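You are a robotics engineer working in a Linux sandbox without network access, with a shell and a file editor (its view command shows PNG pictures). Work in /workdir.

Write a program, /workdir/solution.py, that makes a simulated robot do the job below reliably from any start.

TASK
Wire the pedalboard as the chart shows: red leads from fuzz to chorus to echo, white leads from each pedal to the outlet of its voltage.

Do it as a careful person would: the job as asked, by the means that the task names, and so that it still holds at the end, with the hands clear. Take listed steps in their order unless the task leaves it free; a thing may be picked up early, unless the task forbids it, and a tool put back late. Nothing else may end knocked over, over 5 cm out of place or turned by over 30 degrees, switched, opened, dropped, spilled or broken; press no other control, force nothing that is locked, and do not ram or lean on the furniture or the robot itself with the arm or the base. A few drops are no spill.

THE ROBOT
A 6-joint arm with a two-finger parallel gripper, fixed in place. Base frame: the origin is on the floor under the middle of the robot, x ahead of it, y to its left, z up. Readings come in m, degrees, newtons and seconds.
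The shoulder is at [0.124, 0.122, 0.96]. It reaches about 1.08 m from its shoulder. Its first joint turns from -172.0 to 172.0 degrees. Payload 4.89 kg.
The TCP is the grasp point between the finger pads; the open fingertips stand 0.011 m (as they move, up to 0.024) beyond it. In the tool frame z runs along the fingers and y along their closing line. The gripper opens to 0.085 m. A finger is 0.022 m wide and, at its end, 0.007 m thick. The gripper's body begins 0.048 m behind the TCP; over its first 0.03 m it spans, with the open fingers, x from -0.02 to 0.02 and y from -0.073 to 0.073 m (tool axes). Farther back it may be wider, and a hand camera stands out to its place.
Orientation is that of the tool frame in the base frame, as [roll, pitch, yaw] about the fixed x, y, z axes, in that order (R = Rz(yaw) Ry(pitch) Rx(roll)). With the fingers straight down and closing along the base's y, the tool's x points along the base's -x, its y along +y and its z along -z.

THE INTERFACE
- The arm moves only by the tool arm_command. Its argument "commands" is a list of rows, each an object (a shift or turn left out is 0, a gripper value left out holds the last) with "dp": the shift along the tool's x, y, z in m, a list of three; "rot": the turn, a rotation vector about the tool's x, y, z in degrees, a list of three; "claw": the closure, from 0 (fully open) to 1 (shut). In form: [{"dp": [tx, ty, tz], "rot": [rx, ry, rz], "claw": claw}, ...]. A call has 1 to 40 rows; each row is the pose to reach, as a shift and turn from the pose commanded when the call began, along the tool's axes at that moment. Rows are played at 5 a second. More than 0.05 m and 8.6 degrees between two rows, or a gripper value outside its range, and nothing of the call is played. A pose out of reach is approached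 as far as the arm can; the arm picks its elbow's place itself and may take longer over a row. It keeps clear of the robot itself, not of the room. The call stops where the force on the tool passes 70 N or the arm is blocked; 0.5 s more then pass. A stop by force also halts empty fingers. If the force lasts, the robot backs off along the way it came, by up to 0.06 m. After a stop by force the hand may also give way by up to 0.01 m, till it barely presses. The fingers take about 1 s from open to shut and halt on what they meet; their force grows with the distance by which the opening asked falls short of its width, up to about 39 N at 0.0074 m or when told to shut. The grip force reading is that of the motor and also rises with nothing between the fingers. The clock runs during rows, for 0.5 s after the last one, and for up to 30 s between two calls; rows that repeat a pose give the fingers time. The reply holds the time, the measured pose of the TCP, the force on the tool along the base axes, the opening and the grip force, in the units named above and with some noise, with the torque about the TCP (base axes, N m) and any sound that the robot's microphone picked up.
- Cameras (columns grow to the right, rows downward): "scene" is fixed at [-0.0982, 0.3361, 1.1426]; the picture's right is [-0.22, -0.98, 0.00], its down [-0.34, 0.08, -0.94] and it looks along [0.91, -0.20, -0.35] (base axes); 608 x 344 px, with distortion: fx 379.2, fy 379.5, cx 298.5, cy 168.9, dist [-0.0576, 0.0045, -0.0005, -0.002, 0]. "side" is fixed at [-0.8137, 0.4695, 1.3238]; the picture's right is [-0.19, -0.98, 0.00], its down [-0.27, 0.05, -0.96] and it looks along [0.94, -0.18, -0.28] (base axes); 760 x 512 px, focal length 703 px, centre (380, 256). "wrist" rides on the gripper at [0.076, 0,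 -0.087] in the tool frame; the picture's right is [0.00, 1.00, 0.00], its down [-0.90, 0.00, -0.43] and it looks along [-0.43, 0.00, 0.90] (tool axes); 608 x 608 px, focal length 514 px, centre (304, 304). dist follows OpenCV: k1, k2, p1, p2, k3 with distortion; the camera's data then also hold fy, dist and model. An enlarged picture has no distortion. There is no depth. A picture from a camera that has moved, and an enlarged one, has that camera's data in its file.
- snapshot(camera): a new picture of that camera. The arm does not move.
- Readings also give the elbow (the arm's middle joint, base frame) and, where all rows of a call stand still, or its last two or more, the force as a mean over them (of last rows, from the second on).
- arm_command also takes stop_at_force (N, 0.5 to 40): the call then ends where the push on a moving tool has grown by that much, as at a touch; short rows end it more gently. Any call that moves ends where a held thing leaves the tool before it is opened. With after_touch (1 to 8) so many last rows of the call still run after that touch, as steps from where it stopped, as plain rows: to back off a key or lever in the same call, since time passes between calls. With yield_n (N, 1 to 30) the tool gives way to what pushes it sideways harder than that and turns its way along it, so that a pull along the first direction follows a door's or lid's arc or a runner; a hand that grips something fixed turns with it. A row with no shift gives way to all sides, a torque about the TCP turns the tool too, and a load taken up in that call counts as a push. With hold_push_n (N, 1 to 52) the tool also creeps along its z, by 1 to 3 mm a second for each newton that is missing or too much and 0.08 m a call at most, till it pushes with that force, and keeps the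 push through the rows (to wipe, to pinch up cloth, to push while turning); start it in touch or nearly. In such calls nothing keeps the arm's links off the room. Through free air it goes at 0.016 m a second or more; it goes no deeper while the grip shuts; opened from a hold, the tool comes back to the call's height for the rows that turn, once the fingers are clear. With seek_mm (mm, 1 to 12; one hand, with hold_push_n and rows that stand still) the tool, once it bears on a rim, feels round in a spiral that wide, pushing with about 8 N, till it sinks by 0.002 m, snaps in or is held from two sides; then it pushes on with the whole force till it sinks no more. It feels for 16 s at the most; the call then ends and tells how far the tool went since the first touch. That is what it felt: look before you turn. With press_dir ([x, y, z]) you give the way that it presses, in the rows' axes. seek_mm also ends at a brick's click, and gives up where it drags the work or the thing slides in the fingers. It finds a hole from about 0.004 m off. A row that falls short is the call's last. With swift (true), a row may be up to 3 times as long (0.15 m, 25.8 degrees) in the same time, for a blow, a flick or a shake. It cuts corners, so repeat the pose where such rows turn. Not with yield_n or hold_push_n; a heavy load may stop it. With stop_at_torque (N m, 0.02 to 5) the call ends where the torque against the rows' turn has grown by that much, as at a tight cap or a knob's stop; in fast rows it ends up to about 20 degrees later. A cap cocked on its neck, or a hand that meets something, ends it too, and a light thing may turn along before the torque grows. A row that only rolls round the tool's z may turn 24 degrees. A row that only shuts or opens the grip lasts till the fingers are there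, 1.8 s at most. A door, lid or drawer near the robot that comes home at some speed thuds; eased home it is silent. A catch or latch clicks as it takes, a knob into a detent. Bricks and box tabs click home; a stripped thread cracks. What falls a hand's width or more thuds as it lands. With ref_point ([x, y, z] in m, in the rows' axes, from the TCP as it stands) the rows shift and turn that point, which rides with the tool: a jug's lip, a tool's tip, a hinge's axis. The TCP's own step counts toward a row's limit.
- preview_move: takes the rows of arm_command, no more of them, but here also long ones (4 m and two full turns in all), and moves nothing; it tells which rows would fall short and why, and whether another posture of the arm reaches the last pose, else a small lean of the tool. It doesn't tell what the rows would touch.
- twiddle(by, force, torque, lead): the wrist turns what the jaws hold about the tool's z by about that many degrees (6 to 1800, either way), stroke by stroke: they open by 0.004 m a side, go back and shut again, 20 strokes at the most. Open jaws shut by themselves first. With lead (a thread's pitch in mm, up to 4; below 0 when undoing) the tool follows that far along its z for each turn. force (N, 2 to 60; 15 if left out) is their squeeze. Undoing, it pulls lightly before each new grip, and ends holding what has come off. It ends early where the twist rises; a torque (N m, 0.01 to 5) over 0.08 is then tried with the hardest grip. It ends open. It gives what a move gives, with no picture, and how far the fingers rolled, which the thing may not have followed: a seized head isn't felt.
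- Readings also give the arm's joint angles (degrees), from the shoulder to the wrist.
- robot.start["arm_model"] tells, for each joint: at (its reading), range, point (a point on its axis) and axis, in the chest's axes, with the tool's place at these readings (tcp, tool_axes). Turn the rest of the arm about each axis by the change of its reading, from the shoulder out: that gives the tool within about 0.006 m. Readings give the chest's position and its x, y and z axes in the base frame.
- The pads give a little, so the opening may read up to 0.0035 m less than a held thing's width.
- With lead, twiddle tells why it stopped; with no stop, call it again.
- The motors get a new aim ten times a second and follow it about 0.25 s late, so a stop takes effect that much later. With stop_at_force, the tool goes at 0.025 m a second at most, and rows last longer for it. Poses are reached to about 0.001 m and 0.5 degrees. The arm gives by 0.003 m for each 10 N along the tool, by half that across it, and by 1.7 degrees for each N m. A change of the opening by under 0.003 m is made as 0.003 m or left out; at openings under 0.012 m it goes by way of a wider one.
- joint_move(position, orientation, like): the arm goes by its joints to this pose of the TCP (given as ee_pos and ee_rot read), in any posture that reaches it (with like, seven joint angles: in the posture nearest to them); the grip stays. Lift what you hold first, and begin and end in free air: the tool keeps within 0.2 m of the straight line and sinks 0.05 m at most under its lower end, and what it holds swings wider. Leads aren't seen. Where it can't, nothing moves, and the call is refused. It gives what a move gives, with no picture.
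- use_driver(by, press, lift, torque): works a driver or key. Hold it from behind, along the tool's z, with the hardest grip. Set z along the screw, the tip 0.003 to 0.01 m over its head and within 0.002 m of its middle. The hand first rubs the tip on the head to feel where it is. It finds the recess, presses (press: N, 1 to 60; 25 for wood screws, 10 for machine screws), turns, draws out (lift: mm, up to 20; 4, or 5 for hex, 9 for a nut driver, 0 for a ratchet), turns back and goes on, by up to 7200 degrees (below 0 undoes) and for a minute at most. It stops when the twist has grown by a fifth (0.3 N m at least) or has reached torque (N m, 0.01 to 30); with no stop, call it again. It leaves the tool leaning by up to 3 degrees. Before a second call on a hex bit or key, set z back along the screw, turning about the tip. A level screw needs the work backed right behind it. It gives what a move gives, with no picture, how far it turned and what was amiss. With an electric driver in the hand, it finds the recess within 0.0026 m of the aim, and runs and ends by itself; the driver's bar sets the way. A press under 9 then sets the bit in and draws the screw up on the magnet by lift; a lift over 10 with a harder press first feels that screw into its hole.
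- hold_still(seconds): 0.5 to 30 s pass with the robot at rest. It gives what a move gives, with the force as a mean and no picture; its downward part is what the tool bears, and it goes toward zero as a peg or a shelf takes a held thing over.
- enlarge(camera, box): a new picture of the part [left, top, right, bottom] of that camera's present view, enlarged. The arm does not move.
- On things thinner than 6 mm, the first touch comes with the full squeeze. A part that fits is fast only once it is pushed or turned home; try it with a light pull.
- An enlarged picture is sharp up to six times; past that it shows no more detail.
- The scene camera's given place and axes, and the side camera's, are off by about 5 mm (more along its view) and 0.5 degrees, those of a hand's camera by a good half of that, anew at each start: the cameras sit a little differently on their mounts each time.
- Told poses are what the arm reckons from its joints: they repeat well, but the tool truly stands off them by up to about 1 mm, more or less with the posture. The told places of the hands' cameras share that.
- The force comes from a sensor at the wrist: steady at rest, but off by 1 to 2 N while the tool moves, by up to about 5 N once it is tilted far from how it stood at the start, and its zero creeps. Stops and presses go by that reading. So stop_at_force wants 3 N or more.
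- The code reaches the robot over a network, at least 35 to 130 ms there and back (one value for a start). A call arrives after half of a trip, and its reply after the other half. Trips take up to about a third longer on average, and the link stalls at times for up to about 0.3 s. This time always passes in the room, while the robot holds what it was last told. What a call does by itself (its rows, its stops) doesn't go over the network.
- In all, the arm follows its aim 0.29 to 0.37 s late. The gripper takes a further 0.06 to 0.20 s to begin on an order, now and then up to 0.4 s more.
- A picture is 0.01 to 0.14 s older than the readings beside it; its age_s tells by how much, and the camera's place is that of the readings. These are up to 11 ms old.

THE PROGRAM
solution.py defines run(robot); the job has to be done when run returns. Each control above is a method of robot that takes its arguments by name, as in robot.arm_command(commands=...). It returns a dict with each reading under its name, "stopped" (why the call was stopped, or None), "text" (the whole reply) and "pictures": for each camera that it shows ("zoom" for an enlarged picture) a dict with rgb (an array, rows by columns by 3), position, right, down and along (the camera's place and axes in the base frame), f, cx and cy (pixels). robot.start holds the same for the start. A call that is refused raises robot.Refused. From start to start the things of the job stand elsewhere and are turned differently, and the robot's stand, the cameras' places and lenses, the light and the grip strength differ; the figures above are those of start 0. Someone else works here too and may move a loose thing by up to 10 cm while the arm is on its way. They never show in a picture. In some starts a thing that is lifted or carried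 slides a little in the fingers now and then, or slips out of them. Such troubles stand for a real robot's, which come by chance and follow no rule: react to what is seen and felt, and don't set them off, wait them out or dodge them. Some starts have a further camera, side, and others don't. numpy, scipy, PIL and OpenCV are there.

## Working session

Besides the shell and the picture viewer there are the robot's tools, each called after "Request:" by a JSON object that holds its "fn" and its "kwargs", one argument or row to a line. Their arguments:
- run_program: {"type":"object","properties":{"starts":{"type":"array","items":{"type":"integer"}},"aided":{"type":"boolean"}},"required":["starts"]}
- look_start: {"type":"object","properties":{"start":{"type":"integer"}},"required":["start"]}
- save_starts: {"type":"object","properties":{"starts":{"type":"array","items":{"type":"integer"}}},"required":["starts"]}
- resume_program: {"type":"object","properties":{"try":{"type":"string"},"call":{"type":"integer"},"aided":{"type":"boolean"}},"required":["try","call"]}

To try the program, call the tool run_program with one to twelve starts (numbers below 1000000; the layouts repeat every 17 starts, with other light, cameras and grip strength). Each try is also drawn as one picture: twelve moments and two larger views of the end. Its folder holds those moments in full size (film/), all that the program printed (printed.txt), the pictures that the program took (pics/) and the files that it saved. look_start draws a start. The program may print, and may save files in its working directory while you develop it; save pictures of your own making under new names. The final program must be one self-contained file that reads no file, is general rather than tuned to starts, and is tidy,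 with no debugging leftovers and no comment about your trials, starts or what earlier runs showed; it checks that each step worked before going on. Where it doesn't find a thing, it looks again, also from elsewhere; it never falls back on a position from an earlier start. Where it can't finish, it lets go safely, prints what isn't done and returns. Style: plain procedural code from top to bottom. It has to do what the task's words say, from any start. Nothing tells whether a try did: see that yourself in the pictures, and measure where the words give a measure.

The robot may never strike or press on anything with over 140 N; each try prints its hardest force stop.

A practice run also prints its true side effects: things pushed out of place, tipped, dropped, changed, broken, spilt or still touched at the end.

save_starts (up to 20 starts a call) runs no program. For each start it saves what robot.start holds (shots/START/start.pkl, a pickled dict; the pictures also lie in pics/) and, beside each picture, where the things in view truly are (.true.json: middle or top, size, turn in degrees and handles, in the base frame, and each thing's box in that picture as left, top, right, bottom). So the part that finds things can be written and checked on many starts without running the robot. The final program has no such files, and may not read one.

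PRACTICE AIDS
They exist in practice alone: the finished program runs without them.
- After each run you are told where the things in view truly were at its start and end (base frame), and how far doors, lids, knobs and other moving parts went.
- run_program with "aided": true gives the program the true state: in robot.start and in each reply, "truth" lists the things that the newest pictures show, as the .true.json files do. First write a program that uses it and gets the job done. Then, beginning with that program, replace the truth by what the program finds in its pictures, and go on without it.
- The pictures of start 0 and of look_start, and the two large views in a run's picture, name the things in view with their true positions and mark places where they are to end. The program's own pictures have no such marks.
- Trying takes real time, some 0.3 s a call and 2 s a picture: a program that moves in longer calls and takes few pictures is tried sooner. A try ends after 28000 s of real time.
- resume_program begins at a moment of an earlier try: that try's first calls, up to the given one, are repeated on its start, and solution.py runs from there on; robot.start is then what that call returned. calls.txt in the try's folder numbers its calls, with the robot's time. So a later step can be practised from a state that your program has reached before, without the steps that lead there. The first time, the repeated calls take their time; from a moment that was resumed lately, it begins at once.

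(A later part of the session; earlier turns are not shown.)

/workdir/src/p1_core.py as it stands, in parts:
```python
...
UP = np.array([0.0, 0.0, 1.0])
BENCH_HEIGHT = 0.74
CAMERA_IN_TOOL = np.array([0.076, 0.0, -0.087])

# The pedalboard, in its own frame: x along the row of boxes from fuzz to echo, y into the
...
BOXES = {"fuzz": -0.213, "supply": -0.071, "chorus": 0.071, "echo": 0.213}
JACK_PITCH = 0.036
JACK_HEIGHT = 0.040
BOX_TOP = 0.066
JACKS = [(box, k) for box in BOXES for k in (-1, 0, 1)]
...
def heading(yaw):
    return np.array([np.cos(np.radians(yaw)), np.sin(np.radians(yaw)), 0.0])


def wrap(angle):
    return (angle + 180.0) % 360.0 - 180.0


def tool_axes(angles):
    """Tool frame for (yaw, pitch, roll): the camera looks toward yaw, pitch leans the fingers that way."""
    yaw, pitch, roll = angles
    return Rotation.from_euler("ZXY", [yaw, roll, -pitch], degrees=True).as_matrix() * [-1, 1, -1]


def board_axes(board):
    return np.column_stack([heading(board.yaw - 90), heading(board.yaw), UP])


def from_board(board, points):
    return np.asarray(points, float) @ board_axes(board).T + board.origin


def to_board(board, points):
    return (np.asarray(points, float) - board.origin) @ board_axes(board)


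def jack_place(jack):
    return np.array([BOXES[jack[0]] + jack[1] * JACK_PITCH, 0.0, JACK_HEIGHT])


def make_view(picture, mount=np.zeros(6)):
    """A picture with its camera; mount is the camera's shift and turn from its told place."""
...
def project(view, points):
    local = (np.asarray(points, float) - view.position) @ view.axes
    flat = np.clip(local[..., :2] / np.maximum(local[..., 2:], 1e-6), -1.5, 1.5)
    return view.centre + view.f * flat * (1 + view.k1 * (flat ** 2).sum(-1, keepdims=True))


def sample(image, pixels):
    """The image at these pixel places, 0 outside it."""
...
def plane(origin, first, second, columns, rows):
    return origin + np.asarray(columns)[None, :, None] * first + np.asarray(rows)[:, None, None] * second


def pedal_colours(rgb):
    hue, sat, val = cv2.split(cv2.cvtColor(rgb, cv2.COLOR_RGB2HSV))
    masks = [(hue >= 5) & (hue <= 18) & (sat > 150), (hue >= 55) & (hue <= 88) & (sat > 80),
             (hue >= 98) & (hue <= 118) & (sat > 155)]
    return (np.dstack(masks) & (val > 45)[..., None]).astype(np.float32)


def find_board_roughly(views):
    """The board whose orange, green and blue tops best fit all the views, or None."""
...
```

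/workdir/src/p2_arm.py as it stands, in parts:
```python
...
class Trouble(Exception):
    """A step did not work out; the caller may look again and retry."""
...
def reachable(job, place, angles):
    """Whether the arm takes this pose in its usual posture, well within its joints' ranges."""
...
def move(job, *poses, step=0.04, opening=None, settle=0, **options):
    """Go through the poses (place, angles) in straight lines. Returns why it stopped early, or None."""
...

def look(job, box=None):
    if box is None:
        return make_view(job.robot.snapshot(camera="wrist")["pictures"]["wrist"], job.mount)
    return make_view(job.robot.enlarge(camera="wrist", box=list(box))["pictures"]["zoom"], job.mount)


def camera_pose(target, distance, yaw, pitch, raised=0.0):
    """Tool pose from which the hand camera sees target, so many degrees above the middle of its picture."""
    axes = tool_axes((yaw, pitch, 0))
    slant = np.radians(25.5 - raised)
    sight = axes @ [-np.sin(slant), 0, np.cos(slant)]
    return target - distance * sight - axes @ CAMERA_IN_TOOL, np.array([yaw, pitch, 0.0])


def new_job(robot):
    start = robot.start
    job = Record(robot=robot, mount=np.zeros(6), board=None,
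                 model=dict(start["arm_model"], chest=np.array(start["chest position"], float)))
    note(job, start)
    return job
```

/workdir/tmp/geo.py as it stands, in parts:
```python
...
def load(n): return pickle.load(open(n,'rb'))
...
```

View /workdir/tmp/a.png

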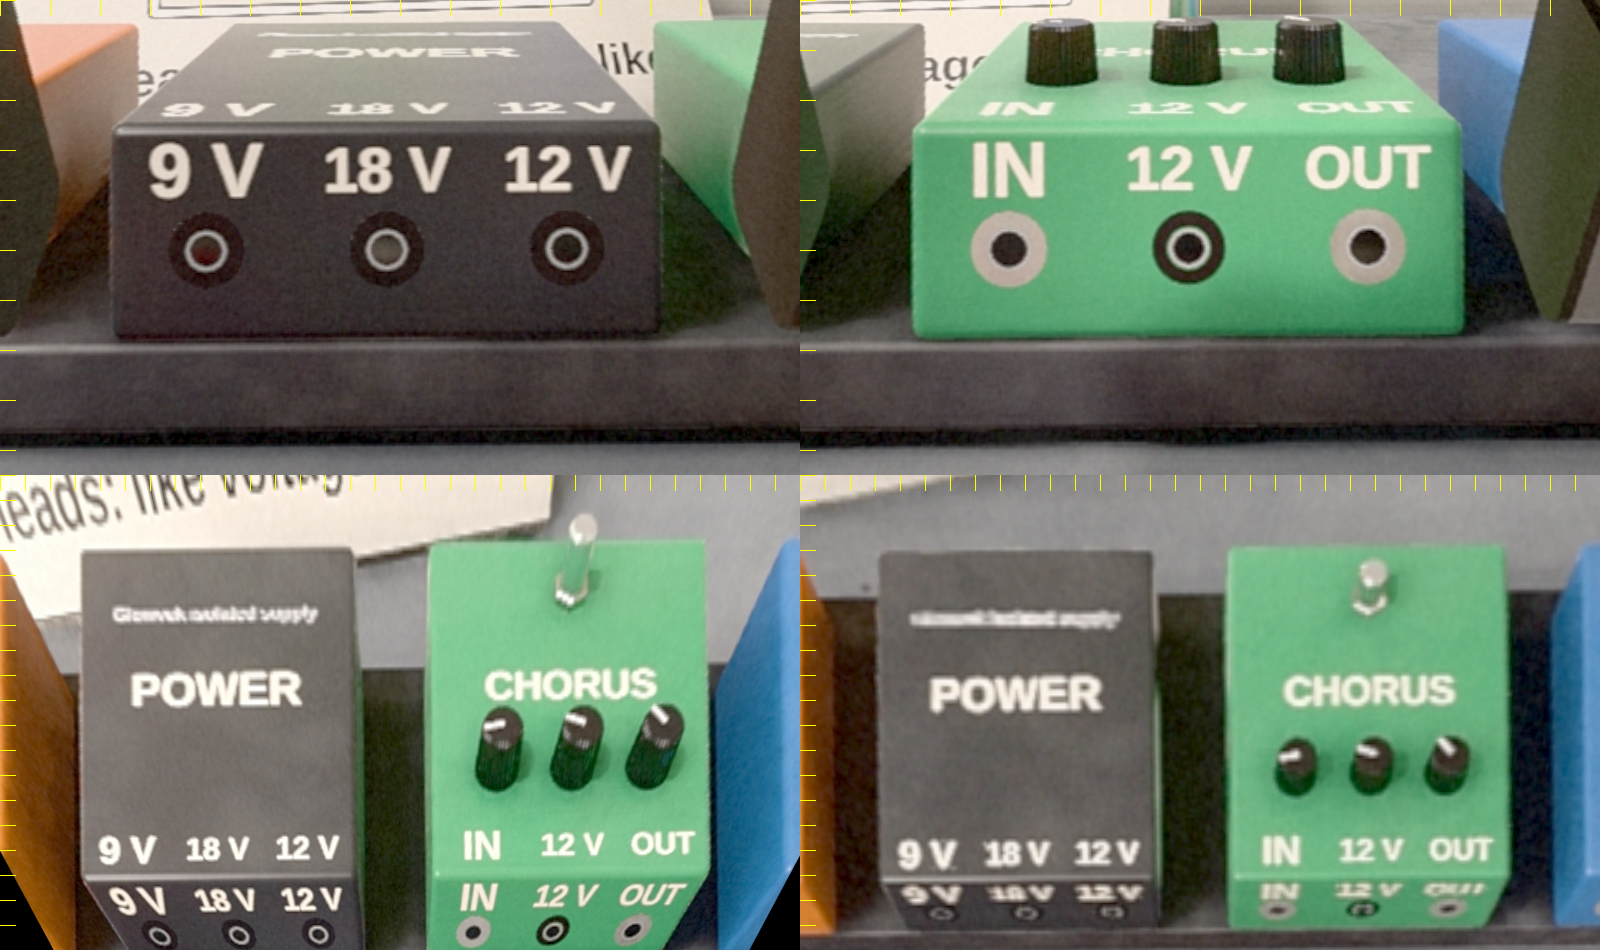

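```bash
cd /workdir; cat > src/p3_board.py <<'E'


# ---------------------------------------------------------------- the pedalboard

def fit_outlines(view, board):
    """Shift and turn the board till the three pedals' outlines cover their colours in the view."""
    colours = pedal_colours(view.rgb)
    corners = np.array(list(itertools.product((-0.055, 0.055), (0.0, 0.13), (0.022, BOX_TOP))))

    def moved(change):
        return Record(yaw=board.yaw + change[2], origin=from_board(board, [change[0], change[1], 0]))

    def cover(change):
        total = 0.0
        for k, box in enumerate(("fuzz", "chorus", "echo")):
            outline = project(view, from_board(moved(change), corners + [BOXES[box], 0, 0]))
            mask = np.zeros(colours.shape[:2], np.uint8)
            cv2.fillConvexPoly(mask, cv2.convexHull(np.int32(outline * 16)), 1, shift=4)
            total += colours[..., k][mask > 0].sum() - 0.15 * np.count_nonzero(mask)
        return total

    best = np.zeros(3)
    for size in (0.02, 0.01, 0.005, 0.002):
        steps = np.vstack([np.zeros(3), np.eye(3), -np.eye(3)]) * [size, size, 200 * size]
        for _ in range(6):
            choice = int(np.argmax([cover(best + step) for step in steps]))
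            best = best + steps[choice]
            if choice == 0:
                break
    return moved(best)


def roundness(patch, cell, radius):
    """For each place in the patch: how much of the disc round it is made of concentric rings."""
    reach = int(radius / cell)
    ring = (np.hypot(*np.mgrid[-reach:reach + 1, -reach:reach + 1]) * cell / 0.0005).astype(int)
    rings = [np.float32(ring == k) for k in range(int(radius / 0.0005))]
    patch = np.sqrt(patch.astype(np.float32))
    sums = [cv2.filter2D(patch, -1, kernel) for kernel in rings]
    disc = sum(rings)
    flat = sum(sums) ** 2 / disc.sum()
    explained = sum(total ** 2 / kernel.sum() for total, kernel in zip(sums, rings)) - flat
    spread = cv2.filter2D(patch ** 2, -1, disc) - flat
    return explained.sum(-1) / (spread.sum(-1) + 0.05 * disc.sum())


def peak(scores, near, reach):
    """Highest score within reach of the cell near, and its place to a fraction of a cell."""
    low = np.maximum(np.array(near) - reach, 1)
    high = np.minimum(np.array(near) + reach + 1, np.array(scores.shape) - 1)
    part = scores[low[0]:high[0], low[1]:high[1]]
    row, column = np.unravel_index(part.argmax(), part.shape) + low
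    place = []
    for index, (a, b, c) in ((row, scores[row - 1:row + 2, column]), (column, scores[row, column - 1:column + 2])):
        place.append(index + np.clip(0.5 * (a - c) / min(a - 2 * b + c, -1e-9), -0.5, 0.5))
    return float(scores[row, column]), place


def spot_jacks(view, board, jacks, doubt, radius=0.0095):
    """Where the view shows these jacks of one box on the plane of its face: {jack: place in board axes}."""
    cell = 0.00025
    places = np.array([jack_place(jack) for jack in jacks])
    rim = doubt + radius + 0.003
    xs = np.arange(places[0, 0] - rim, places[-1, 0] + rim, cell)
    zs = JACK_HEIGHT + np.arange(-rim, rim, cell)
    grid = plane(board.origin, board_axes(board)[:, 0], UP, xs, zs)
    scores = roundness(sample(view.rgb, project(view, grid)), cell, radius)
    offsets = np.rint((places[:, 0] - places[0, 0]) / cell).astype(int)
    together = sum(np.roll(cv2.dilate(scores, np.ones((5, 5))), -offset, axis=1) for offset in offsets)
    row, column = np.rint(peak(together, [int(rim / cell)] * 2, int(doubt / cell))[1]).astype(int)
    found = {}
    for jack, offset in zip(jacks, offsets):
        score, place = peak(scores, [row, column + offset], 8)
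        if score > 0.35:
            found[jack] = np.array([xs[0] + place[1] * cell, 0.0, zs[0] + place[0] * cell])
    return found


def adjust(job, sightings, with_mount):
    """Fit the board's place, and the hand camera's seat if asked, to (picture, jack, pixel) sightings."""
    board, mount = job.board, job.mount

    def unpack(x):
        return Record(origin=board.origin + x[:3], yaw=board.yaw + np.degrees(x[3])), x[4:] if with_mount else mount

    def misses(x):
        moved, seat = unpack(x)
        views = {id(picture): make_view(picture, seat) for picture, _, _ in sightings}
        gaps = [project(views[id(picture)], from_board(moved, jack_place(jack))) - pixel
                for picture, jack, pixel in sightings]
        return np.r_[np.ravel(gaps) / 1.5, seat[:3] / 0.002, seat[3:] / 0.004,
                     (moved.origin[2] - BENCH_HEIGHT) / 0.002, x[3] / 0.05]

    fit = least_squares(misses, np.r_[np.zeros(4), mount if with_mount else []], loss="soft_l1", x_scale=0.001)
    job.board, job.mount = unpack(fit.x)
    return 1.5 * float(np.median(np.abs(fit.fun[:2 * len(sightings)])))


def label(view, board, place):
    """The lettering over a jack, as a small grey picture."""
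    grid = plane(from_board(board, place), board_axes(board)[:, 0], UP,
                 np.arange(-0.016, 0.016, 0.0003), np.arange(0.009, 0.023, 0.0003))
    return sample(view.rgb, project(view, grid)).min(-1).astype(np.float32)


def survey_faces(job, with_mount):
    """Look at each box's face from close by and refine the board. Returns the labels that were read."""
    sightings, labels = [], {}
    tours = [("chorus", 0, 28, 0.29), ("echo", 22, 30, 0.20), ("chorus", -30, 15, 0.18), ("chorus", 0, 32, 0.19),
             ("supply", 30, 15, 0.18), ("supply", 0, 32, 0.19), ("fuzz", -22, 30, 0.20)]
    for box, turn, pitch, distance in tours:
        target = from_board(job.board, jack_place((box, 0)))
        poses = [camera_pose(target, distance, job.board.yaw + turn * share, pitch - less)
                 for less in (0, 10, -10) for share in (1, 0, -1)]
        pose = next((pose for pose in poses if reachable(job, *pose)), None)
        if pose is None:
            continue
        travel(job, pose, opening=0.085, height=0.12)
        view = look(job)
        found = spot_jacks(view, job.board, [(box, k) for k in (-1, 0, 1)], 0.008 if sightings else 0.03)
        sightings += [(view.picture, jack, project(view, from_board(job.board, place))) for jack, place in found.items()]
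        if len(found) == 3 and (pitch > 20 or (box, 0) not in labels):
            labels.update({jack: label(view, job.board, place) for jack, place in found.items()})
        if len(sightings) >= 2:
            adjust(job, sightings, False)
    if len({jack[0] for _, jack, _ in sightings}) < 3 or adjust(job, sightings, with_mount) > 3:
        raise Trouble("the jacks are not where the pedals seem to be")
    return labels


def find_board(job, with_mount):
    """Find the pedalboard with the fixed camera or by sweeping the hand camera, then measure it closely."""
    for bearing in (None, 15, -25, 55, -65):
        views = [make_view(job.robot.snapshot(camera="scene")["pictures"]["scene"])]
        if bearing is not None:
            travel(job, (0.5 * heading(bearing) + UP * (BENCH_HEIGHT + 0.5), (bearing, 0, 0)), opening=0.085)
            views.append(look(job))
        board = find_board_roughly(views)
        for _ in range(3):
            if board is None:
                break
            travel(job, overhead_pose(job, board, 0.0), opening=0.085)
            view = look(job)
            before, board = board, find_board_roughly([view])
            if board is not None and np.linalg.norm(board.origin - before.origin) < 0.08:
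                job.board = fit_outlines(view, board)
                try:
                    return survey_faces(job, with_mount)
                except Trouble as trouble:
                    print(trouble)
                    break
    raise Trouble("the pedalboard was not found")


def plan_wiring(labels):
    """The leads to lay as (colour, jack, jack), from the labels: OUT to the next IN, like voltage to like."""
    if len(labels) < len(JACKS):
        raise Trouble("not all labels could be read")
    pedals = ("fuzz", "chorus", "echo")

    def width(jack):
        ink = labels[jack][4:-4].max(0)
        return np.ptp(np.nonzero(ink > (ink.min() + ink.max()) / 2)[0])

    def likeness(pedal, k):
        return cv2.matchTemplate(labels["supply", k], labels[pedal, 0][3:-3, 4:-4], cv2.TM_CCOEFF_NORMED).max()

    out = {pedal: max((-1, 1), key=lambda k: width((pedal, k))) for pedal in pedals}
    outlets = max(itertools.permutations((-1, 0, 1)), key=lambda order: sum(map(likeness, pedals, order)))
    outlet = dict(zip(pedals, outlets))
    return ([("red", (a, out[a]), (b, -out[b])) for a, b in zip(pedals, pedals[1:])]
            + [("white", (pedal, 0), ("supply", outlet[pedal])) for pedal in ("chorus", "echo", "fuzz")])
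E
python3 - <<'E'
s=open('/workdir/src/p2_arm.py').read()
s=s.replace('''def look(job, box=None):''','''def travel(job, pose, opening=None, height=0.15):
    """Take the empty hand to a pose, over everything on the bench."""
    place, angles = pose
    level = BENCH_HEIGHT + height
    ways = [(job.place + UP * (level - job.place[2]), job.angles)] if job.place[2] < level - 0.005 else []
    if ways and move(job, *ways):
        raise Trouble("the hand met something on its way up")
    ways = [(place + UP * (level - place[2]), angles)] if place[2] < level - 0.005 else []
    if move(job, *ways, pose, opening=opening, settle=2):
        raise Trouble("the hand met something on its way")


def look(job, box=None):''')
s=s.replace('''def new_job(robot):''','''def swung(pose, axis, angle):
    """The pose after turning the hand about its camera."""
    place, angles = pose
    before = tool_axes(angles)
    after = Rotation.from_rotvec(axis * angle, degrees=True).as_matrix() @ before
    yaw, roll, pitch = Rotation.from_matrix(after * [-1, 1, -1]).as_euler("ZXY", degrees=True)
    return place + (before - after) @ CAMERA_IN_TOOL, np.array([angles[0] + wrap(yaw - angles[0]), -pitch, roll])


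def overhead_pose(job, board, front):
    """A pose high over the bench that shows the strip so far before the board, with room to swing."""
    target = from_board(board, [0, -front, 0])
    for _ in range(12):
        for pitch in (-10, -3, 4, 11):
            pose = camera_pose(target, 0.6, board.yaw, pitch, 8)
            if all(reachable(job, *swung(pose, heading(board.yaw), angle)) for angle in (-SWING, SWING)):
                return pose
        target = target * [0.94, 0.94, 1]
    raise Trouble("no view of the bench is within reach")


def new_job(robot):''')
open('/workdir/src/p2_arm.py','w').write(s)
s=open('/workdir/src/p1_core.py').read()
s=s.replace("CAMERA_IN_TOOL = np.array([0.076, 0.0, -0.087])","CAMERA_IN_TOOL = np.array([0.076, 0.0, -0.087])\nSWING = 11.0")
open('/workdir/src/p1_core.py','w').write(s)
E
cat > tmp/collect.py <<'E'

import pickle, time
def run(robot):
    job = new_job(robot)
    data = {'truth': robot.start['truth'], 'adj': []}
    global adjust
    real = adjust
    def spy(job, s, m):
        r = real(job, s, m)
        if m: data['adj'] = [(dict(p), j, x) for p, j, x in s]; print(len(s), round(r, 2), (job.board.origin + 0.075 * heading(job.board.yaw)).round(4), round(job.board.yaw, 2), (job.mount * 1000).round(1))
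        return r
    adjust = spy
    labels = find_board(job, True)
    data['labels'] = labels; data['board'] = (job.board.origin, job.board.yaw); data['mount'] = job.mount
    print([(a, b[1]) for _, a, b in plan_wiring(labels)] == [(('fuzz', 1), -1), (('chorus', 1), -1), (('chorus', 0), 1), (('echo', 0), 0), (('fuzz', 0), -1)])
    b = job.board
    pose = overhead_pose(job, b, 0.16)
    data['pan'] = []
    for ang, box in ((-SWING, (228, 30, 608, 410)), (SWING, (0, 30, 380, 410))):
        travel(job, swung(pose, heading(b.yaw), -ang))
        data['pan'].append(dict(look(job, box).picture))
    data['plugs'] = []
    T = robot.start['truth']
    for i in (2, 7, 11, 13):
        if i >= len(T) or 'plug' not in T[i]['name']: continue
        c = np.array(T[i]['centre']); side = np.sign(to_board(b, c)[0])
        for pitch in (-8, 2, 12, 22):
            pose = camera_pose(c, 0.24, b.yaw - 90 * side, pitch, 12)
            if reachable(job, *pose):
                travel(job, pose, opening=0.02)
                data['plugs'].append((T[i], dict(look(job, (154, 45, 454, 345)).picture), job.place, job.angles))
                break
    pickle.dump(data, open('data.pkl', 'wb'))
E
cat src/p1_core.py src/p2_arm.py src/p3_board.py tmp/collect.py > solution.py
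```

```text
(no output)
```

Request:
{"fn": "run_program", "kwargs": {
  "starts": [5,6],
  "aided": true
}}

```text
start 5: the program ran to its end; ended at 56 s after 32 calls; force stops 0; side effects: none; picture: runs/007_start5/film.png
truly, at the start (base frame, m): patch lead middle [0.545, 0.193, 0.743]; patch plug middle [0.403, 0.335, 0.746], turned 47.0 degrees; patch plug middle [0.687, 0.051, 0.746], turned 47.0 degrees; patch lead middle [0.612, 0.068, 0.744]; patch plug middle [0.442, 0.174, 0.747], turned 90.0 degrees; patch plug middle [0.756, -0.071, 0.746], turned 48.0 degrees; power lead middle [0.47, 0.186, 0.742]; power plug middle [0.324, 0.371, 0.746], turned -144.0 degrees; power plug middle [0.62, 0.004, 0.746], turned -142.0 degrees; power lead middle [0.442, 0.156, 0.742]; power plug middle [0.296, 0.341, 0.746], turned -142.0 degrees; power plug middle [0.588, -0.029, 0.746], turned -142.0 degrees; power lead middle [0.505, 0.013, 0.742]; power plug middle [0.339, 0.18, 0.746], turned -135.0 degrees; power plug middle [0.672, -0.154, 0.746], turned -135.0 degrees
truly, at the end (base frame, m): patch lead middle [0.545, 0.193, 0.743]; patch plug middle [0.403, 0.335, 0.746], turned 47.0 degrees; patch plug middle [0.687, 0.051, 0.746], turned 47.0 degrees; patch lead middle [0.612, 0.068, 0.744]; patch plug middle [0.442, 0.174, 0.747], turned 90.0 degrees; patch plug middle [0.756, -0.071, 0.746], turned 48.0 degrees; power lead middle [0.47, 0.186, 0.742]; power plug middle [0.324, 0.371, 0.746], turned -144.0 degrees; power plug middle [0.62, 0.004, 0.746], turned -142.0 degrees; power lead middle [0.442, 0.156, 0.742]; power plug middle [0.296, 0.341, 0.746], turned -142.0 degrees; power plug middle [0.588, -0.029,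 0.746], turned -142.0 degrees; power lead middle [0.505, 0.013, 0.742]; power plug middle [0.339, 0.18, 0.746], turned -135.0 degrees; power plug middle [0.672, -0.154, 0.746], turned -135.0 degrees; pedalboard middle [0.629, 0.292, 0.781], turned -39.0 degrees
21 0.17 [0.6295 0.2898 0.7416] 51.41 [-0.7 -1.6  2.1 -0.4  0.2  1.2]
True

start 6: the program ran to its end; ended at 60 s after 34 calls; force stops 0; side effects: none; picture: runs/007_start6/film.png
truly, at the start (base frame, m): patch lead middle [0.764, 0.278, 0.743]; patch plug middle [0.623, 0.42, 0.746], turned 44.0 degrees; patch plug middle [0.92, 0.151, 0.746], turned 56.0 degrees; patch lead middle [0.744, 0.225, 0.744]; patch plug middle [0.608, 0.373, 0.746], turned 54.0 degrees; patch plug middle [0.894, 0.091, 0.746], turned 59.0 degrees; power lead middle [0.862, 0.141, 0.742]; power plug middle [0.662, 0.265, 0.746], turned -127.0 degrees; power plug middle [1.063, 0.019, 0.746], turned -120.0 degrees; power lead middle [0.796, 0.116, 0.742]; power plug middle [0.612, 0.263, 0.746], turned -130.0 degrees; power plug middle [0.981, -0.03, 0.746], turned -131.0 degrees; power lead middle [0.69, 0.124, 0.742]; power plug middle [0.516, 0.283, 0.746], turned -132.0 degrees; power plug middle [0.865, -0.035, 0.746], turned -132.0 degrees
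truly, at the end (base frame, m): patch lead middle [0.764, 0.278, 0.743]; patch plug middle [0.623, 0.42, 0.746], turned 44.0 degrees; patch plug middle [0.92, 0.151, 0.746], turned 56.0 degrees; patch lead middle [0.744, 0.225, 0.744]; patch plug middle [0.608, 0.373, 0.746], turned 54.0 degrees; patch plug middle [0.894, 0.091, 0.746], turned 59.0 degrees; power lead middle [0.862, 0.141, 0.742]; power plug middle [0.662, 0.265, 0.746], turned -127.0 degrees; power plug middle [1.063, 0.019, 0.746], turned -120.0 degrees; power lead middle [0.796, 0.116, 0.742]; power plug middle [0.612, 0.263, 0.746], turned -130.0 degrees; power plug middle [0.981, -0.03, 0.746], turned -131.0 degrees; power lead middle [0.69, 0.124, 0.742]; power plug middle [0.516, 0.283, 0.746], turned -132.0 degrees; power plug middle [0.865, -0.035, 0.746], turned -132.0 degrees; pedalboard middle [0.883, 0.33, 0.781], turned -49.0 degrees
21 0.28 [0.8818 0.3306 0.7402] 40.72 [ 1.1  0.5 -1.7 -0.   2.7 -0.3]
True
```

```bash
cd /workdir; cat > tmp/show.py <<'E'
import pickle,sys,cv2,numpy as np
rows=[]
for r in sys.argv[1:]:
    d=pickle.load(open(f'runs/{r}/data.pkl','rb'))
    ims=[p['rgb'] for p in d['pan'][::-1]]+[p[1]['rgb'] for p in d['plugs']]
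    ims+=[ims[0]*0]*(6-len(ims))
    rows.append(np.hstack([cv2.resize(i,(330,330),interpolation=cv2.INTER_AREA) for i in ims]))
cv2.imwrite('tmp/a.png',np.vstack(rows)[:,:,::-1])
E
python3 tmp/show.py 007_start5 007_start6
```

```text
(no output)
```

View /workdir/tmp/a.png

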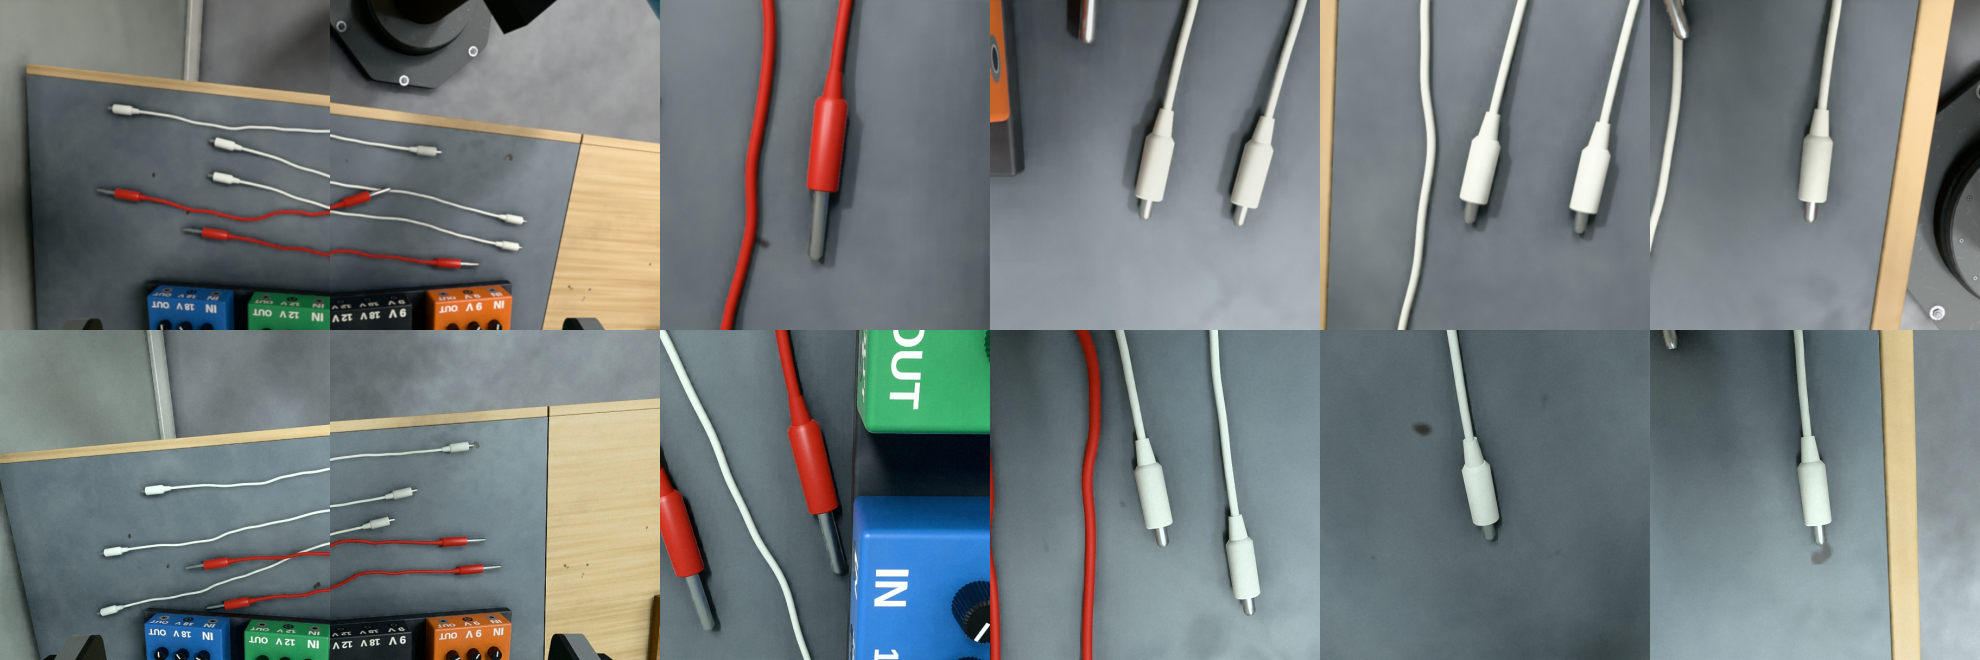

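```bash
cd /workdir; sed -i 's/^SWING = 11.0/SWING = 7.5/' src/p1_core.py; cat src/p1_core.py src/p2_arm.py src/p3_board.py tmp/collect.py > solution.py
```

```text
(no output)
```

Request:
{"fn": "run_program", "kwargs": {
  "starts": [0,1,3,4,7,9,10,12,13,15],
  "aided": true
}}

```text
start 0: the program ran to its end; ended at 54 s after 32 calls; force stops 0; side effects: none; picture: runs/008_start0/film.png
truly, at the start (base frame, m): patch lead middle [0.753, 0.2, 0.743]; patch plug middle [0.606, 0.337, 0.746], turned 49.0 degrees; patch plug middle [0.9, 0.063, 0.746], turned 49.0 degrees; patch lead middle [0.801, 0.083, 0.743]; patch plug middle [0.66, 0.225, 0.746], turned 47.0 degrees; patch plug middle [0.943, -0.06, 0.746], turned 47.0 degrees; power lead middle [0.649, 0.19, 0.742]; power plug middle [0.473, 0.347, 0.746], turned -132.0 degrees; power plug middle [0.825, 0.033, 0.746], turned -132.0 degrees; power lead middle [0.738, 0.045, 0.742]; power plug middle [0.569, 0.209, 0.746], turned -134.0 degrees; power plug middle [0.907, -0.12, 0.746], turned -134.0 degrees; power lead middle [0.579, 0.165, 0.742]; power plug middle [0.4, 0.319, 0.746], turned -131.0 degrees; power plug middle [0.758, 0.012, 0.746], turned -131.0 degrees
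truly, at the end (base frame, m): patch lead middle [0.753, 0.2, 0.743]; patch plug middle [0.606, 0.337, 0.746], turned 49.0 degrees; patch plug middle [0.9, 0.063, 0.746], turned 49.0 degrees; patch lead middle [0.801, 0.083, 0.743]; patch plug middle [0.66, 0.225, 0.746], turned 47.0 degrees; patch plug middle [0.943, -0.06, 0.746], turned 47.0 degrees; power lead middle [0.649, 0.19, 0.742]; power plug middle [0.473, 0.347, 0.746], turned -132.0 degrees; power plug middle [0.825, 0.033, 0.746], turned -132.0 degrees; power lead middle [0.738, 0.045, 0.742]; power plug middle [0.569, 0.209, 0.746], turned -134.0 degrees; power plug middle [0.907, -0.12, 0.746], turned -134.0 degrees; power lead middle [0.579, 0.165, 0.742]; power plug middle [0.4, 0.319, 0.746], turned -131.0 degrees; power plug middle [0.758, 0.012, 0.746], turned -131.0 degrees; humbucker middle [0.403, 0.755, 0.771], turned -45.0 degrees
21 0.23 [0.8398 0.2912 0.7412] 42.34 [ 0.6 -1.6 -1.   1.8  0.8  2.7]
True

start 1: the program ran to its end; ended at 56 s after 32 calls; force stops 0; side effects: none; picture: runs/008_start1/film.png
truly, at the start (base frame, m): patch lead middle [0.767, 0.243, 0.743]; patch plug middle [0.624, 0.385, 0.746], turned 48.0 degrees; patch plug middle [0.909, 0.101, 0.746], turned 47.0 degrees; patch lead middle [0.773, 0.186, 0.743]; patch plug middle [0.631, 0.328, 0.746], turned 48.0 degrees; patch plug middle [0.915, 0.044, 0.746], turned 47.0 degrees; power lead middle [0.75, 0.113, 0.744]; power plug middle [0.609, 0.302, 0.746], turned -136.0 degrees; power plug middle [0.885, -0.079, 0.746], turned 36.0 degrees; power lead middle [0.745, 0.132, 0.743]; power plug middle [0.569, 0.285, 0.746], turned -137.0 degrees; power plug middle [0.915,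 -0.027, 0.746], turned -136.0 degrees; power lead middle [0.66, 0.206, 0.742]; power plug middle [0.509, 0.386, 0.746], turned -143.0 degrees; power plug middle [0.809, 0.023, 0.746], turned -148.0 degrees
truly, at the end (base frame, m): patch lead middle [0.767, 0.243, 0.743]; patch plug middle [0.624, 0.385, 0.746], turned 48.0 degrees; patch plug middle [0.909, 0.101, 0.746], turned 47.0 degrees; patch lead middle [0.773, 0.186, 0.743]; patch plug middle [0.631, 0.328, 0.746], turned 48.0 degrees; patch plug middle [0.915, 0.044, 0.746], turned 47.0 degrees; power lead middle [0.75, 0.113, 0.744]; power plug middle [0.609, 0.302, 0.746], turned -136.0 degrees; power plug middle [0.885, -0.079, 0.746], turned 36.0 degrees; power lead middle [0.745, 0.132, 0.743]; power plug middle [0.569, 0.285, 0.746], turned -137.0 degrees; power plug middle [0.915, -0.027, 0.746], turned -136.0 degrees; power lead middle [0.66, 0.206, 0.742]; power plug middle [0.509, 0.386, 0.746], turned -143.0 degrees; power plug middle [0.809, 0.023, 0.746], turned -148.0 degrees; pedalboard middle [0.851, 0.348, 0.781], turned -40.0 degrees
21 0.17 [0.8511 0.349  0.7409] 49.93 [-1.7 -3.1 -5.7  4.2 -0.2 -0.2]
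True

start 3: the program ran to its end; ended at 57 s after 33 calls; force stops 0; side effects: none; picture: runs/008_start3/film.png
truly, at the start (base frame, m): patch lead middle [0.751, 0.204, 0.744]; patch plug middle [0.613, 0.35, 0.746], turned 45.0 degrees; patch plug middle [0.867, 0.042, 0.747], turned 120.0 degrees; patch lead middle [0.865, 0.086, 0.743]; patch plug middle [0.741, 0.242, 0.746], turned 119.0 degrees; patch plug middle [1.0, -0.063, 0.746], turned 43.0 degrees; power lead middle [0.673, 0.177, 0.742]; power plug middle [0.5, 0.337, 0.746], turned -133.0 degrees; power plug middle [0.846, 0.016, 0.746], turned -133.0 degrees; power lead middle [0.745, 0.074, 0.742]; power plug middle [0.563, 0.225, 0.746], turned -130.0 degrees; power plug middle [0.926, -0.077, 0.746], turned -130.0 degrees; power lead middle [0.62, 0.125, 0.742]; power plug middle [0.471, 0.307, 0.746], turned -141.0 degrees; power plug middle [0.768, -0.059, 0.746], turned -141.0 degrees
truly, at the end (base frame, m): patch lead middle [0.751, 0.204, 0.744]; patch plug middle [0.613, 0.35, 0.746], turned 45.0 degrees; patch plug middle [0.867, 0.042, 0.747], turned 120.0 degrees; patch lead middle [0.865, 0.086, 0.743]; patch plug middle [0.741, 0.242, 0.746], turned 119.0 degrees; patch plug middle [1.0, -0.063, 0.746], turned 43.0 degrees; power lead middle [0.673, 0.177, 0.742]; power plug middle [0.5, 0.337, 0.746], turned -133.0 degrees; power plug middle [0.846, 0.016, 0.746], turned -133.0 degrees; power lead middle [0.745, 0.074, 0.742]; power plug middle [0.563, 0.225, 0.746], turned -130.0 degrees; power plug middle [0.926, -0.077, 0.746], turned -130.0 degrees; power lead middle [0.62, 0.125, 0.742]; power plug middle [0.471, 0.307, 0.746], turned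 -141.0 degrees; power plug middle [0.768, -0.059, 0.746], turned -141.0 degrees; pedalboard middle [0.844, 0.28, 0.781], turned -45.0 degrees
21 0.25 [0.8441 0.2795 0.7415] 45.1 [-1.8 -1.1 -1.8 -0.  -1.  -1.2]
True

start 4: the program ran to its end; ended at 59 s after 35 calls; force stops 0; side effects: none; picture: runs/008_start4/film.png
truly, at the start (base frame, m): patch lead middle [0.779, 0.206, 0.743]; patch plug middle [0.634, 0.345, 0.746], turned 52.0 degrees; patch plug middle [0.922, 0.065, 0.746], turned 47.0 degrees; patch lead middle [0.857, 0.1, 0.744]; patch plug middle [0.76, 0.274, 0.747], turned 113.0 degrees; patch plug middle [0.979, -0.058, 0.746], turned 40.0 degrees; power lead middle [0.796, 0.086, 0.742]; power plug middle [0.634, 0.257, 0.746], turned -137.0 degrees; power plug middle [0.957, -0.086, 0.746], turned -137.0 degrees; power lead middle [0.629, 0.126, 0.743]; power plug middle [0.45, 0.28, 0.746], turned -132.0 degrees; power plug middle [0.808, -0.027, 0.746], turned 142.0 degrees; power lead middle [0.7, 0.109, 0.742]; power plug middle [0.577, 0.31, 0.746], turned -149.0 degrees; power plug middle [0.822, -0.093, 0.746], turned -148.0 degrees
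truly, at the end (base frame, m): patch lead middle [0.779, 0.206, 0.743]; patch plug middle [0.634, 0.345, 0.746], turned 52.0 degrees; patch plug middle [0.922, 0.065, 0.746], turned 47.0 degrees; patch lead middle [0.857, 0.1, 0.744]; patch plug middle [0.76, 0.274, 0.747], turned 113.0 degrees; patch plug middle [0.979, -0.058, 0.746], turned 40.0 degrees; power lead middle [0.796, 0.086, 0.742]; power plug middle [0.634, 0.257, 0.746], turned -137.0 degrees; power plug middle [0.957, -0.086, 0.746], turned -137.0 degrees; power lead middle [0.629, 0.126, 0.743]; power plug middle [0.45, 0.28, 0.746], turned -132.0 degrees; power plug middle [0.808, -0.027, 0.746], turned 142.0 degrees; power lead middle [0.7, 0.109, 0.742]; power plug middle [0.577, 0.31, 0.746], turned -149.0 degrees; power plug middle [0.822, -0.093, 0.746], turned -148.0 degrees; pedalboard middle [0.86, 0.299, 0.781], turned -49.0 degrees
21 0.27 [0.8602 0.2993 0.7405] 41.34 [ 0.2  1.2 -3.  -2.  -2.9  2.9]
True

start 7: the program ran to its end; ended at 56 s after 34 calls; force stops 0; side effects: none; picture: runs/008_start7/film.png
truly, at the start (base frame, m): patch lead middle [0.62, 0.123, 0.743]; patch plug middle [0.48, 0.266, 0.746], turned 41.0 degrees; patch plug middle [0.777, -0.002, 0.746], turned 55.0 degrees; patch lead middle [0.705, -0.025, 0.744]; patch plug middle [0.568, 0.122, 0.746], turned 50.0 degrees; patch plug middle [0.844, -0.17, 0.746], turned 52.0 degrees; power lead middle [0.674, 0.021, 0.742]; power plug middle [0.528, 0.187, 0.746], turned -165.0 degrees; power plug middle [0.852, -0.126, 0.746], turned -136.0 degrees; power lead middle [0.565, 0.049, 0.742]; power plug middle [0.427, 0.239, 0.746], turned -149.0 degrees; power plug middle [0.707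, -0.139, 0.746], turned 71.0 degrees; power lead middle [0.643, -0.085, 0.742]; power plug middle [0.457, 0.059, 0.746], turned -128.0 degrees; power plug middle [0.829, -0.23, 0.746], turned -128.0 degrees
truly, at the end (base frame, m): patch lead middle [0.62, 0.123, 0.743]; patch plug middle [0.48, 0.266, 0.746], turned 41.0 degrees; patch plug middle [0.777, -0.002, 0.746], turned 55.0 degrees; patch lead middle [0.705, -0.025, 0.744]; patch plug middle [0.568, 0.122, 0.746], turned 50.0 degrees; patch plug middle [0.844, -0.17, 0.746], turned 52.0 degrees; power lead middle [0.674, 0.021, 0.742]; power plug middle [0.528, 0.187, 0.746], turned -165.0 degrees; power plug middle [0.852, -0.126, 0.746], turned -136.0 degrees; power lead middle [0.565, 0.049, 0.742]; power plug middle [0.427, 0.239, 0.746], turned -149.0 degrees; power plug middle [0.707, -0.139, 0.746], turned 71.0 degrees; power lead middle [0.643, -0.085, 0.742]; power plug middle [0.457, 0.059, 0.746], turned -128.0 degrees; power plug middle [0.829, -0.23, 0.746], turned -128.0 degrees; pedalboard middle [0.749, 0.175, 0.781], turned -46.0 degrees
21 0.16 [0.7489 0.1742 0.7401] 43.78 [-0.3  0.3 -2.5 -0.7 -0.3 -2.2]
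True

start 9: the program ran to its end; ended at 57 s after 35 calls; force stops 0; side effects: none; picture: runs/008_start9/film.png
truly, at the start (base frame, m): patch lead middle [0.736, 0.277, 0.744]; patch plug middle [0.589, 0.414, 0.746], turned -135.0 degrees; patch plug middle [0.883, 0.14, 0.746], turned 48.0 degrees; patch lead middle [0.82, 0.169, 0.744]; patch plug middle [0.665, 0.297, 0.746], turned -130.0 degrees; patch plug middle [0.97, 0.036, 0.746], turned 49.0 degrees; power lead middle [0.713, 0.211, 0.742]; power plug middle [0.544, 0.375, 0.746], turned -134.0 degrees; power plug middle [0.882, 0.047, 0.746], turned -134.0 degrees; power lead middle [0.835, 0.148, 0.742]; power plug middle [0.707, 0.346, 0.746], turned -145.0 degrees; power plug middle [0.959, -0.053, 0.746], turned -148.0 degrees; power lead middle [0.668, 0.142, 0.742]; power plug middle [0.492, 0.298, 0.746], turned -132.0 degrees; power plug middle [0.844, -0.015, 0.746], turned -132.0 degrees
truly, at the end (base frame, m): patch lead middle [0.736, 0.277, 0.744]; patch plug middle [0.589, 0.414, 0.746], turned -135.0 degrees; patch plug middle [0.883, 0.14, 0.746], turned 48.0 degrees; patch lead middle [0.82, 0.169, 0.744]; patch plug middle [0.665, 0.297, 0.746], turned -130.0 degrees; patch plug middle [0.97, 0.036, 0.746], turned 49.0 degrees; power lead middle [0.713, 0.211, 0.742]; power plug middle [0.544, 0.375, 0.746], turned -134.0 degrees; power plug middle [0.882, 0.047, 0.746], turned -134.0 degrees; power lead middle [0.835, 0.148, 0.742]; power plug middle [0.707, 0.346, 0.746], turned -145.0 degrees; power plug middle [0.959, -0.053, 0.746], turned -148.0 degrees; power lead middle [0.668, 0.142, 0.742]; power plug middle [0.492, 0.298, 0.746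], turned -132.0 degrees; power plug middle [0.844, -0.015, 0.746], turned -132.0 degrees; pedalboard middle [0.858, 0.369, 0.781], turned -47.0 degrees
21 0.23 [0.8582 0.368  0.7414] 43.25 [ 1.3  1.2  7.6 -0.9  1.3  4.8]
True

start 10: the program ran to its end; ended at 58 s after 34 calls; force stops 0; side effects: none; picture: runs/008_start10/film.png
truly, at the start (base frame, m): patch lead middle [0.704, 0.321, 0.743]; patch plug middle [0.595, 0.49, 0.748], turned -55.0 degrees; patch plug middle [0.812, 0.152, 0.746], turned 35.0 degrees; patch lead middle [0.819, 0.112, 0.744]; patch plug middle [0.672, 0.247, 0.746], turned 43.0 degrees; patch plug middle [0.984, -0.004, 0.746], turned -124.0 degrees; power lead middle [0.725, 0.198, 0.742]; power plug middle [0.596, 0.395, 0.746], turned -148.0 degrees; power plug middle [0.844, -0.004, 0.746], turned 30.0 degrees; power lead middle [0.745, 0.109, 0.742]; power plug middle [0.586, 0.283, 0.746], turned -137.0 degrees; power plug middle [0.904, -0.065, 0.746], turned -137.0 degrees; power lead middle [0.573, 0.153, 0.742]; power plug middle [0.416, 0.328, 0.746], turned -138.0 degrees; power plug middle [0.73, -0.023, 0.746], turned -138.0 degrees
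truly, at the end (base frame, m): patch lead middle [0.704, 0.321, 0.743]; patch plug middle [0.595, 0.49, 0.748], turned -55.0 degrees; patch plug middle [0.812, 0.152, 0.746], turned 35.0 degrees; patch lead middle [0.819, 0.112, 0.744]; patch plug middle [0.672, 0.247, 0.746], turned 43.0 degrees; patch plug middle [0.984, -0.004, 0.746], turned -124.0 degrees; power lead middle [0.725, 0.198, 0.742]; power plug middle [0.596, 0.395, 0.746], turned -148.0 degrees; power plug middle [0.844, -0.004, 0.746], turned 30.0 degrees; power lead middle [0.745, 0.109, 0.742]; power plug middle [0.586, 0.283, 0.746], turned -137.0 degrees; power plug middle [0.904, -0.065, 0.746], turned -137.0 degrees; power lead middle [0.573, 0.153, 0.742]; power plug middle [0.416, 0.328, 0.746], turned -138.0 degrees; power plug middle [0.73, -0.023, 0.746], turned -138.0 degrees; humbucker middle [0.403, 0.755, 0.771], turned -45.0 degrees
21 0.25 [0.8824 0.2795 0.7419] 46.46 [0.2 2.5 5.3 0.5 1.9 0. ]
True

start 12: the program ran to its end; ended at 58 s after 34 calls; force stops 0; side effects: none; picture: runs/008_start12/film.png
truly, at the start (base frame, m): patch lead middle [0.59, 0.208, 0.743]; patch plug middle [0.448, 0.35, 0.746], turned 46.0 degrees; patch plug middle [0.736, 0.07, 0.746], turned 49.0 degrees; patch lead middle [0.647, 0.123, 0.743]; patch plug middle [0.496, 0.255, 0.746], turned 51.0 degrees; patch plug middle [0.8, -0.008, 0.746], turned 54.0 degrees; power lead middle [0.544, 0.177, 0.742]; power plug middle [0.382, 0.348, 0.746], turned -137.0 degrees; power plug middle [0.706, 0.005, 0.746], turned -137.0 degrees; power lead middle [0.553, 0.063, 0.742]; power plug middle [0.395, 0.239, 0.746], turned -137.0 degrees; power plug middle [0.708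, -0.115, 0.746], turned -137.0 degrees; power lead middle [0.45, 0.153, 0.742]; power plug middle [0.293, 0.329, 0.746], turned -136.0 degrees; power plug middle [0.609, -0.022, 0.746], turned -135.0 degrees; pedalboard middle [0.714, 0.259, 0.781], turned -41.0 degrees
truly, at the end (base frame, m): patch lead middle [0.59, 0.208, 0.743]; patch plug middle [0.448, 0.35, 0.746], turned 46.0 degrees; patch plug middle [0.736, 0.07, 0.746], turned 49.0 degrees; patch lead middle [0.647, 0.123, 0.743]; patch plug middle [0.496, 0.255, 0.746], turned 51.0 degrees; patch plug middle [0.8, -0.008, 0.746], turned 54.0 degrees; power lead middle [0.544, 0.177, 0.742]; power plug middle [0.382, 0.348, 0.746], turned -137.0 degrees; power plug middle [0.706, 0.005, 0.746], turned -137.0 degrees; power lead middle [0.553, 0.063, 0.742]; power plug middle [0.395, 0.239, 0.746], turned -137.0 degrees; power plug middle [0.708, -0.115, 0.746], turned -137.0 degrees; power lead middle [0.45, 0.153, 0.742]; power plug middle [0.293, 0.329, 0.746], turned -136.0 degrees; power plug middle [0.609, -0.022, 0.746], turned -135.0 degrees; humbucker middle [0.262, 0.755, 0.771], turned -45.0 degrees
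21 0.12 [0.7131 0.2604 0.7408] 49.12 [ 1.7  0.7  5.2 -0.1 -0.6  0.5]
True

start 13: the program ran to its end; ended at 56 s after 32 calls; force stops 0; side effects: none; picture: runs/008_start13/film.png
truly, at the start (base frame, m): patch lead middle [0.624, 0.152, 0.743]; patch plug middle [0.479, 0.292, 0.746], turned 46.0 degrees; patch plug middle [0.769, 0.013, 0.746], turned 38.0 degrees; patch lead middle [0.763, -0.017, 0.743]; patch plug middle [0.612, 0.116, 0.746], turned 51.0 degrees; patch plug middle [0.914, -0.149, 0.746], turned 50.0 degrees; power lead middle [0.596, 0.09, 0.746]; power plug middle [0.425, 0.233, 0.746], turned -143.0 degrees; power plug middle [0.815, 0.02, 0.747], turned 167.0 degrees; power lead middle [0.656, 0.013, 0.742]; power plug middle [0.494, 0.182, 0.746], turned -137.0 degrees; power plug middle [0.827, -0.15, 0.746], turned -134.0 degrees; power lead middle [0.667, -0.048, 0.742]; power plug middle [0.498, 0.117, 0.746], turned -135.0 degrees; power plug middle [0.834, -0.214, 0.746], turned -134.0 degrees; humbucker middle [0.368, 0.649, 0.771], turned -45.0 degrees
truly, at the end (base frame, m): patch lead middle [0.624, 0.152, 0.743]; patch plug middle [0.479, 0.292, 0.746], turned 46.0 degrees; patch plug middle [0.769, 0.013, 0.746], turned 38.0 degrees; patch lead middle [0.763, -0.017, 0.743]; patch plug middle [0.612, 0.116, 0.746], turned 51.0 degrees; patch plug middle [0.914, -0.149, 0.746], turned 50.0 degrees; power lead middle [0.596, 0.09, 0.746]; power plug middle [0.425, 0.233, 0.746], turned -143.0 degrees; power plug middle [0.815, 0.02, 0.747], turned 167.0 degrees; power lead middle [0.656, 0.013, 0.742]; power plug middle [0.494, 0.182, 0.746], turned -137.0 degrees; power plug middle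 [0.827, -0.15, 0.746], turned -134.0 degrees; power lead middle [0.667, -0.048, 0.742]; power plug middle [0.498, 0.117, 0.746], turned -135.0 degrees; power plug middle [0.834, -0.214, 0.746], turned -134.0 degrees; pedalboard middle [0.814, 0.174, 0.781], turned -42.0 degrees
21 0.19 [0.8126 0.1741 0.7403] 47.58 [-1.5 -2.5  0.5  0.8 -0.9 -0. ]
True

start 15: the program ran to its end; ended at 57 s after 34 calls; force stops 0; side effects: none; picture: runs/008_start15/film.png
truly, at the start (base frame, m): patch lead middle [0.694, 0.179, 0.743]; patch plug middle [0.558, 0.326, 0.746], turned 45.0 degrees; patch plug middle [0.831, 0.031, 0.746], turned 45.0 degrees; patch lead middle [0.705, 0.114, 0.743]; patch plug middle [0.564, 0.256, 0.746], turned 48.0 degrees; patch plug middle [0.847, -0.029, 0.746], turned -151.0 degrees; power lead middle [0.577, 0.134, 0.742]; power plug middle [0.449, 0.332, 0.746], turned -151.0 degrees; power plug middle [0.705, -0.063, 0.746], turned -151.0 degrees; power lead middle [0.73, 0.024, 0.742]; power plug middle [0.545, 0.162, 0.746], turned 92.0 degrees; power plug middle [0.922, -0.105, 0.746], turned -130.0 degrees; power lead middle [0.674, 0.081, 0.743]; power plug middle [0.493, 0.232, 0.746], turned 145.0 degrees; power plug middle [0.847, -0.078, 0.746], turned 62.0 degrees
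truly, at the end (base frame, m): patch lead middle [0.694, 0.179, 0.743]; patch plug middle [0.558, 0.326, 0.746], turned 45.0 degrees; patch plug middle [0.831, 0.031, 0.746], turned 45.0 degrees; patch lead middle [0.705, 0.114, 0.743]; patch plug middle [0.564, 0.256, 0.746], turned 48.0 degrees; patch plug middle [0.847, -0.029, 0.746], turned -151.0 degrees; power lead middle [0.577, 0.134, 0.742]; power plug middle [0.449, 0.332, 0.746], turned -151.0 degrees; power plug middle [0.705, -0.063, 0.746], turned -151.0 degrees; power lead middle [0.73, 0.024, 0.742]; power plug middle [0.545, 0.162, 0.746], turned 92.0 degrees; power plug middle [0.922, -0.105, 0.746], turned -130.0 degrees; power lead middle [0.674, 0.081, 0.743]; power plug middle [0.493, 0.232, 0.746], turned 145.0 degrees; power plug middle [0.847, -0.078, 0.746], turned 62.0 degrees; pedalboard middle [0.812, 0.238, 0.781], turned -47.0 degrees
21 0.2 [0.8117 0.2385 0.7404] 42.95 [-1.7  0.8 -6.   0.4 -1.  -0.3]
True
```

```bash
cd /workdir; sed -i 's/^JACK_HEIGHT = 0.040/JACK_HEIGHT = 0.041/' src/p1_core.py; sed -i 's/(moved.origin\[2\] - BENCH_HEIGHT) \/ 0.002/(moved.origin[2] - BENCH_HEIGHT) \/ 0.0007/' src/p3_board.py
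cat > tmp/t4.py <<'E'
import sys,pickle,time,glob
for f in ('p1_core','p2_arm','p3_board'): exec(open(f'src/{f}.py').read())
ims=[]
for r in sorted(glob.glob('runs/008_*'),key=lambda s:int(s.split('start')[1])):
    d=pickle.load(open(r+'/data.pkl','rb'))
    b=Record(origin=d['board'][0],yaw=d['board'][1]);A=board_axes(b)
    xs=np.arange(-0.48,0.48,0.001);ys=np.arange(0.02,-0.36,-0.001)
    g=plane(b.origin+UP*0.004,A[:,0],A[:,1],xs,ys)
    o=[sample(p['rgb'],project(make_view(p,d['mount']),g)) for p in d['pan']]
    im=np.where((xs<0)[None,:,None],o[0],o[1]).copy()
    cv2.putText(im,r.split('start')[1],(5,25),0,1,(255,255,0),2)
    ims.append(im)
cv2.imwrite('tmp/a.png',np.vstack([np.hstack(ims[i:i+2]) for i in range(0,10,2)])[:,:,::-1])
E
python3 tmp/t4.py
```

```text
(no output)
```

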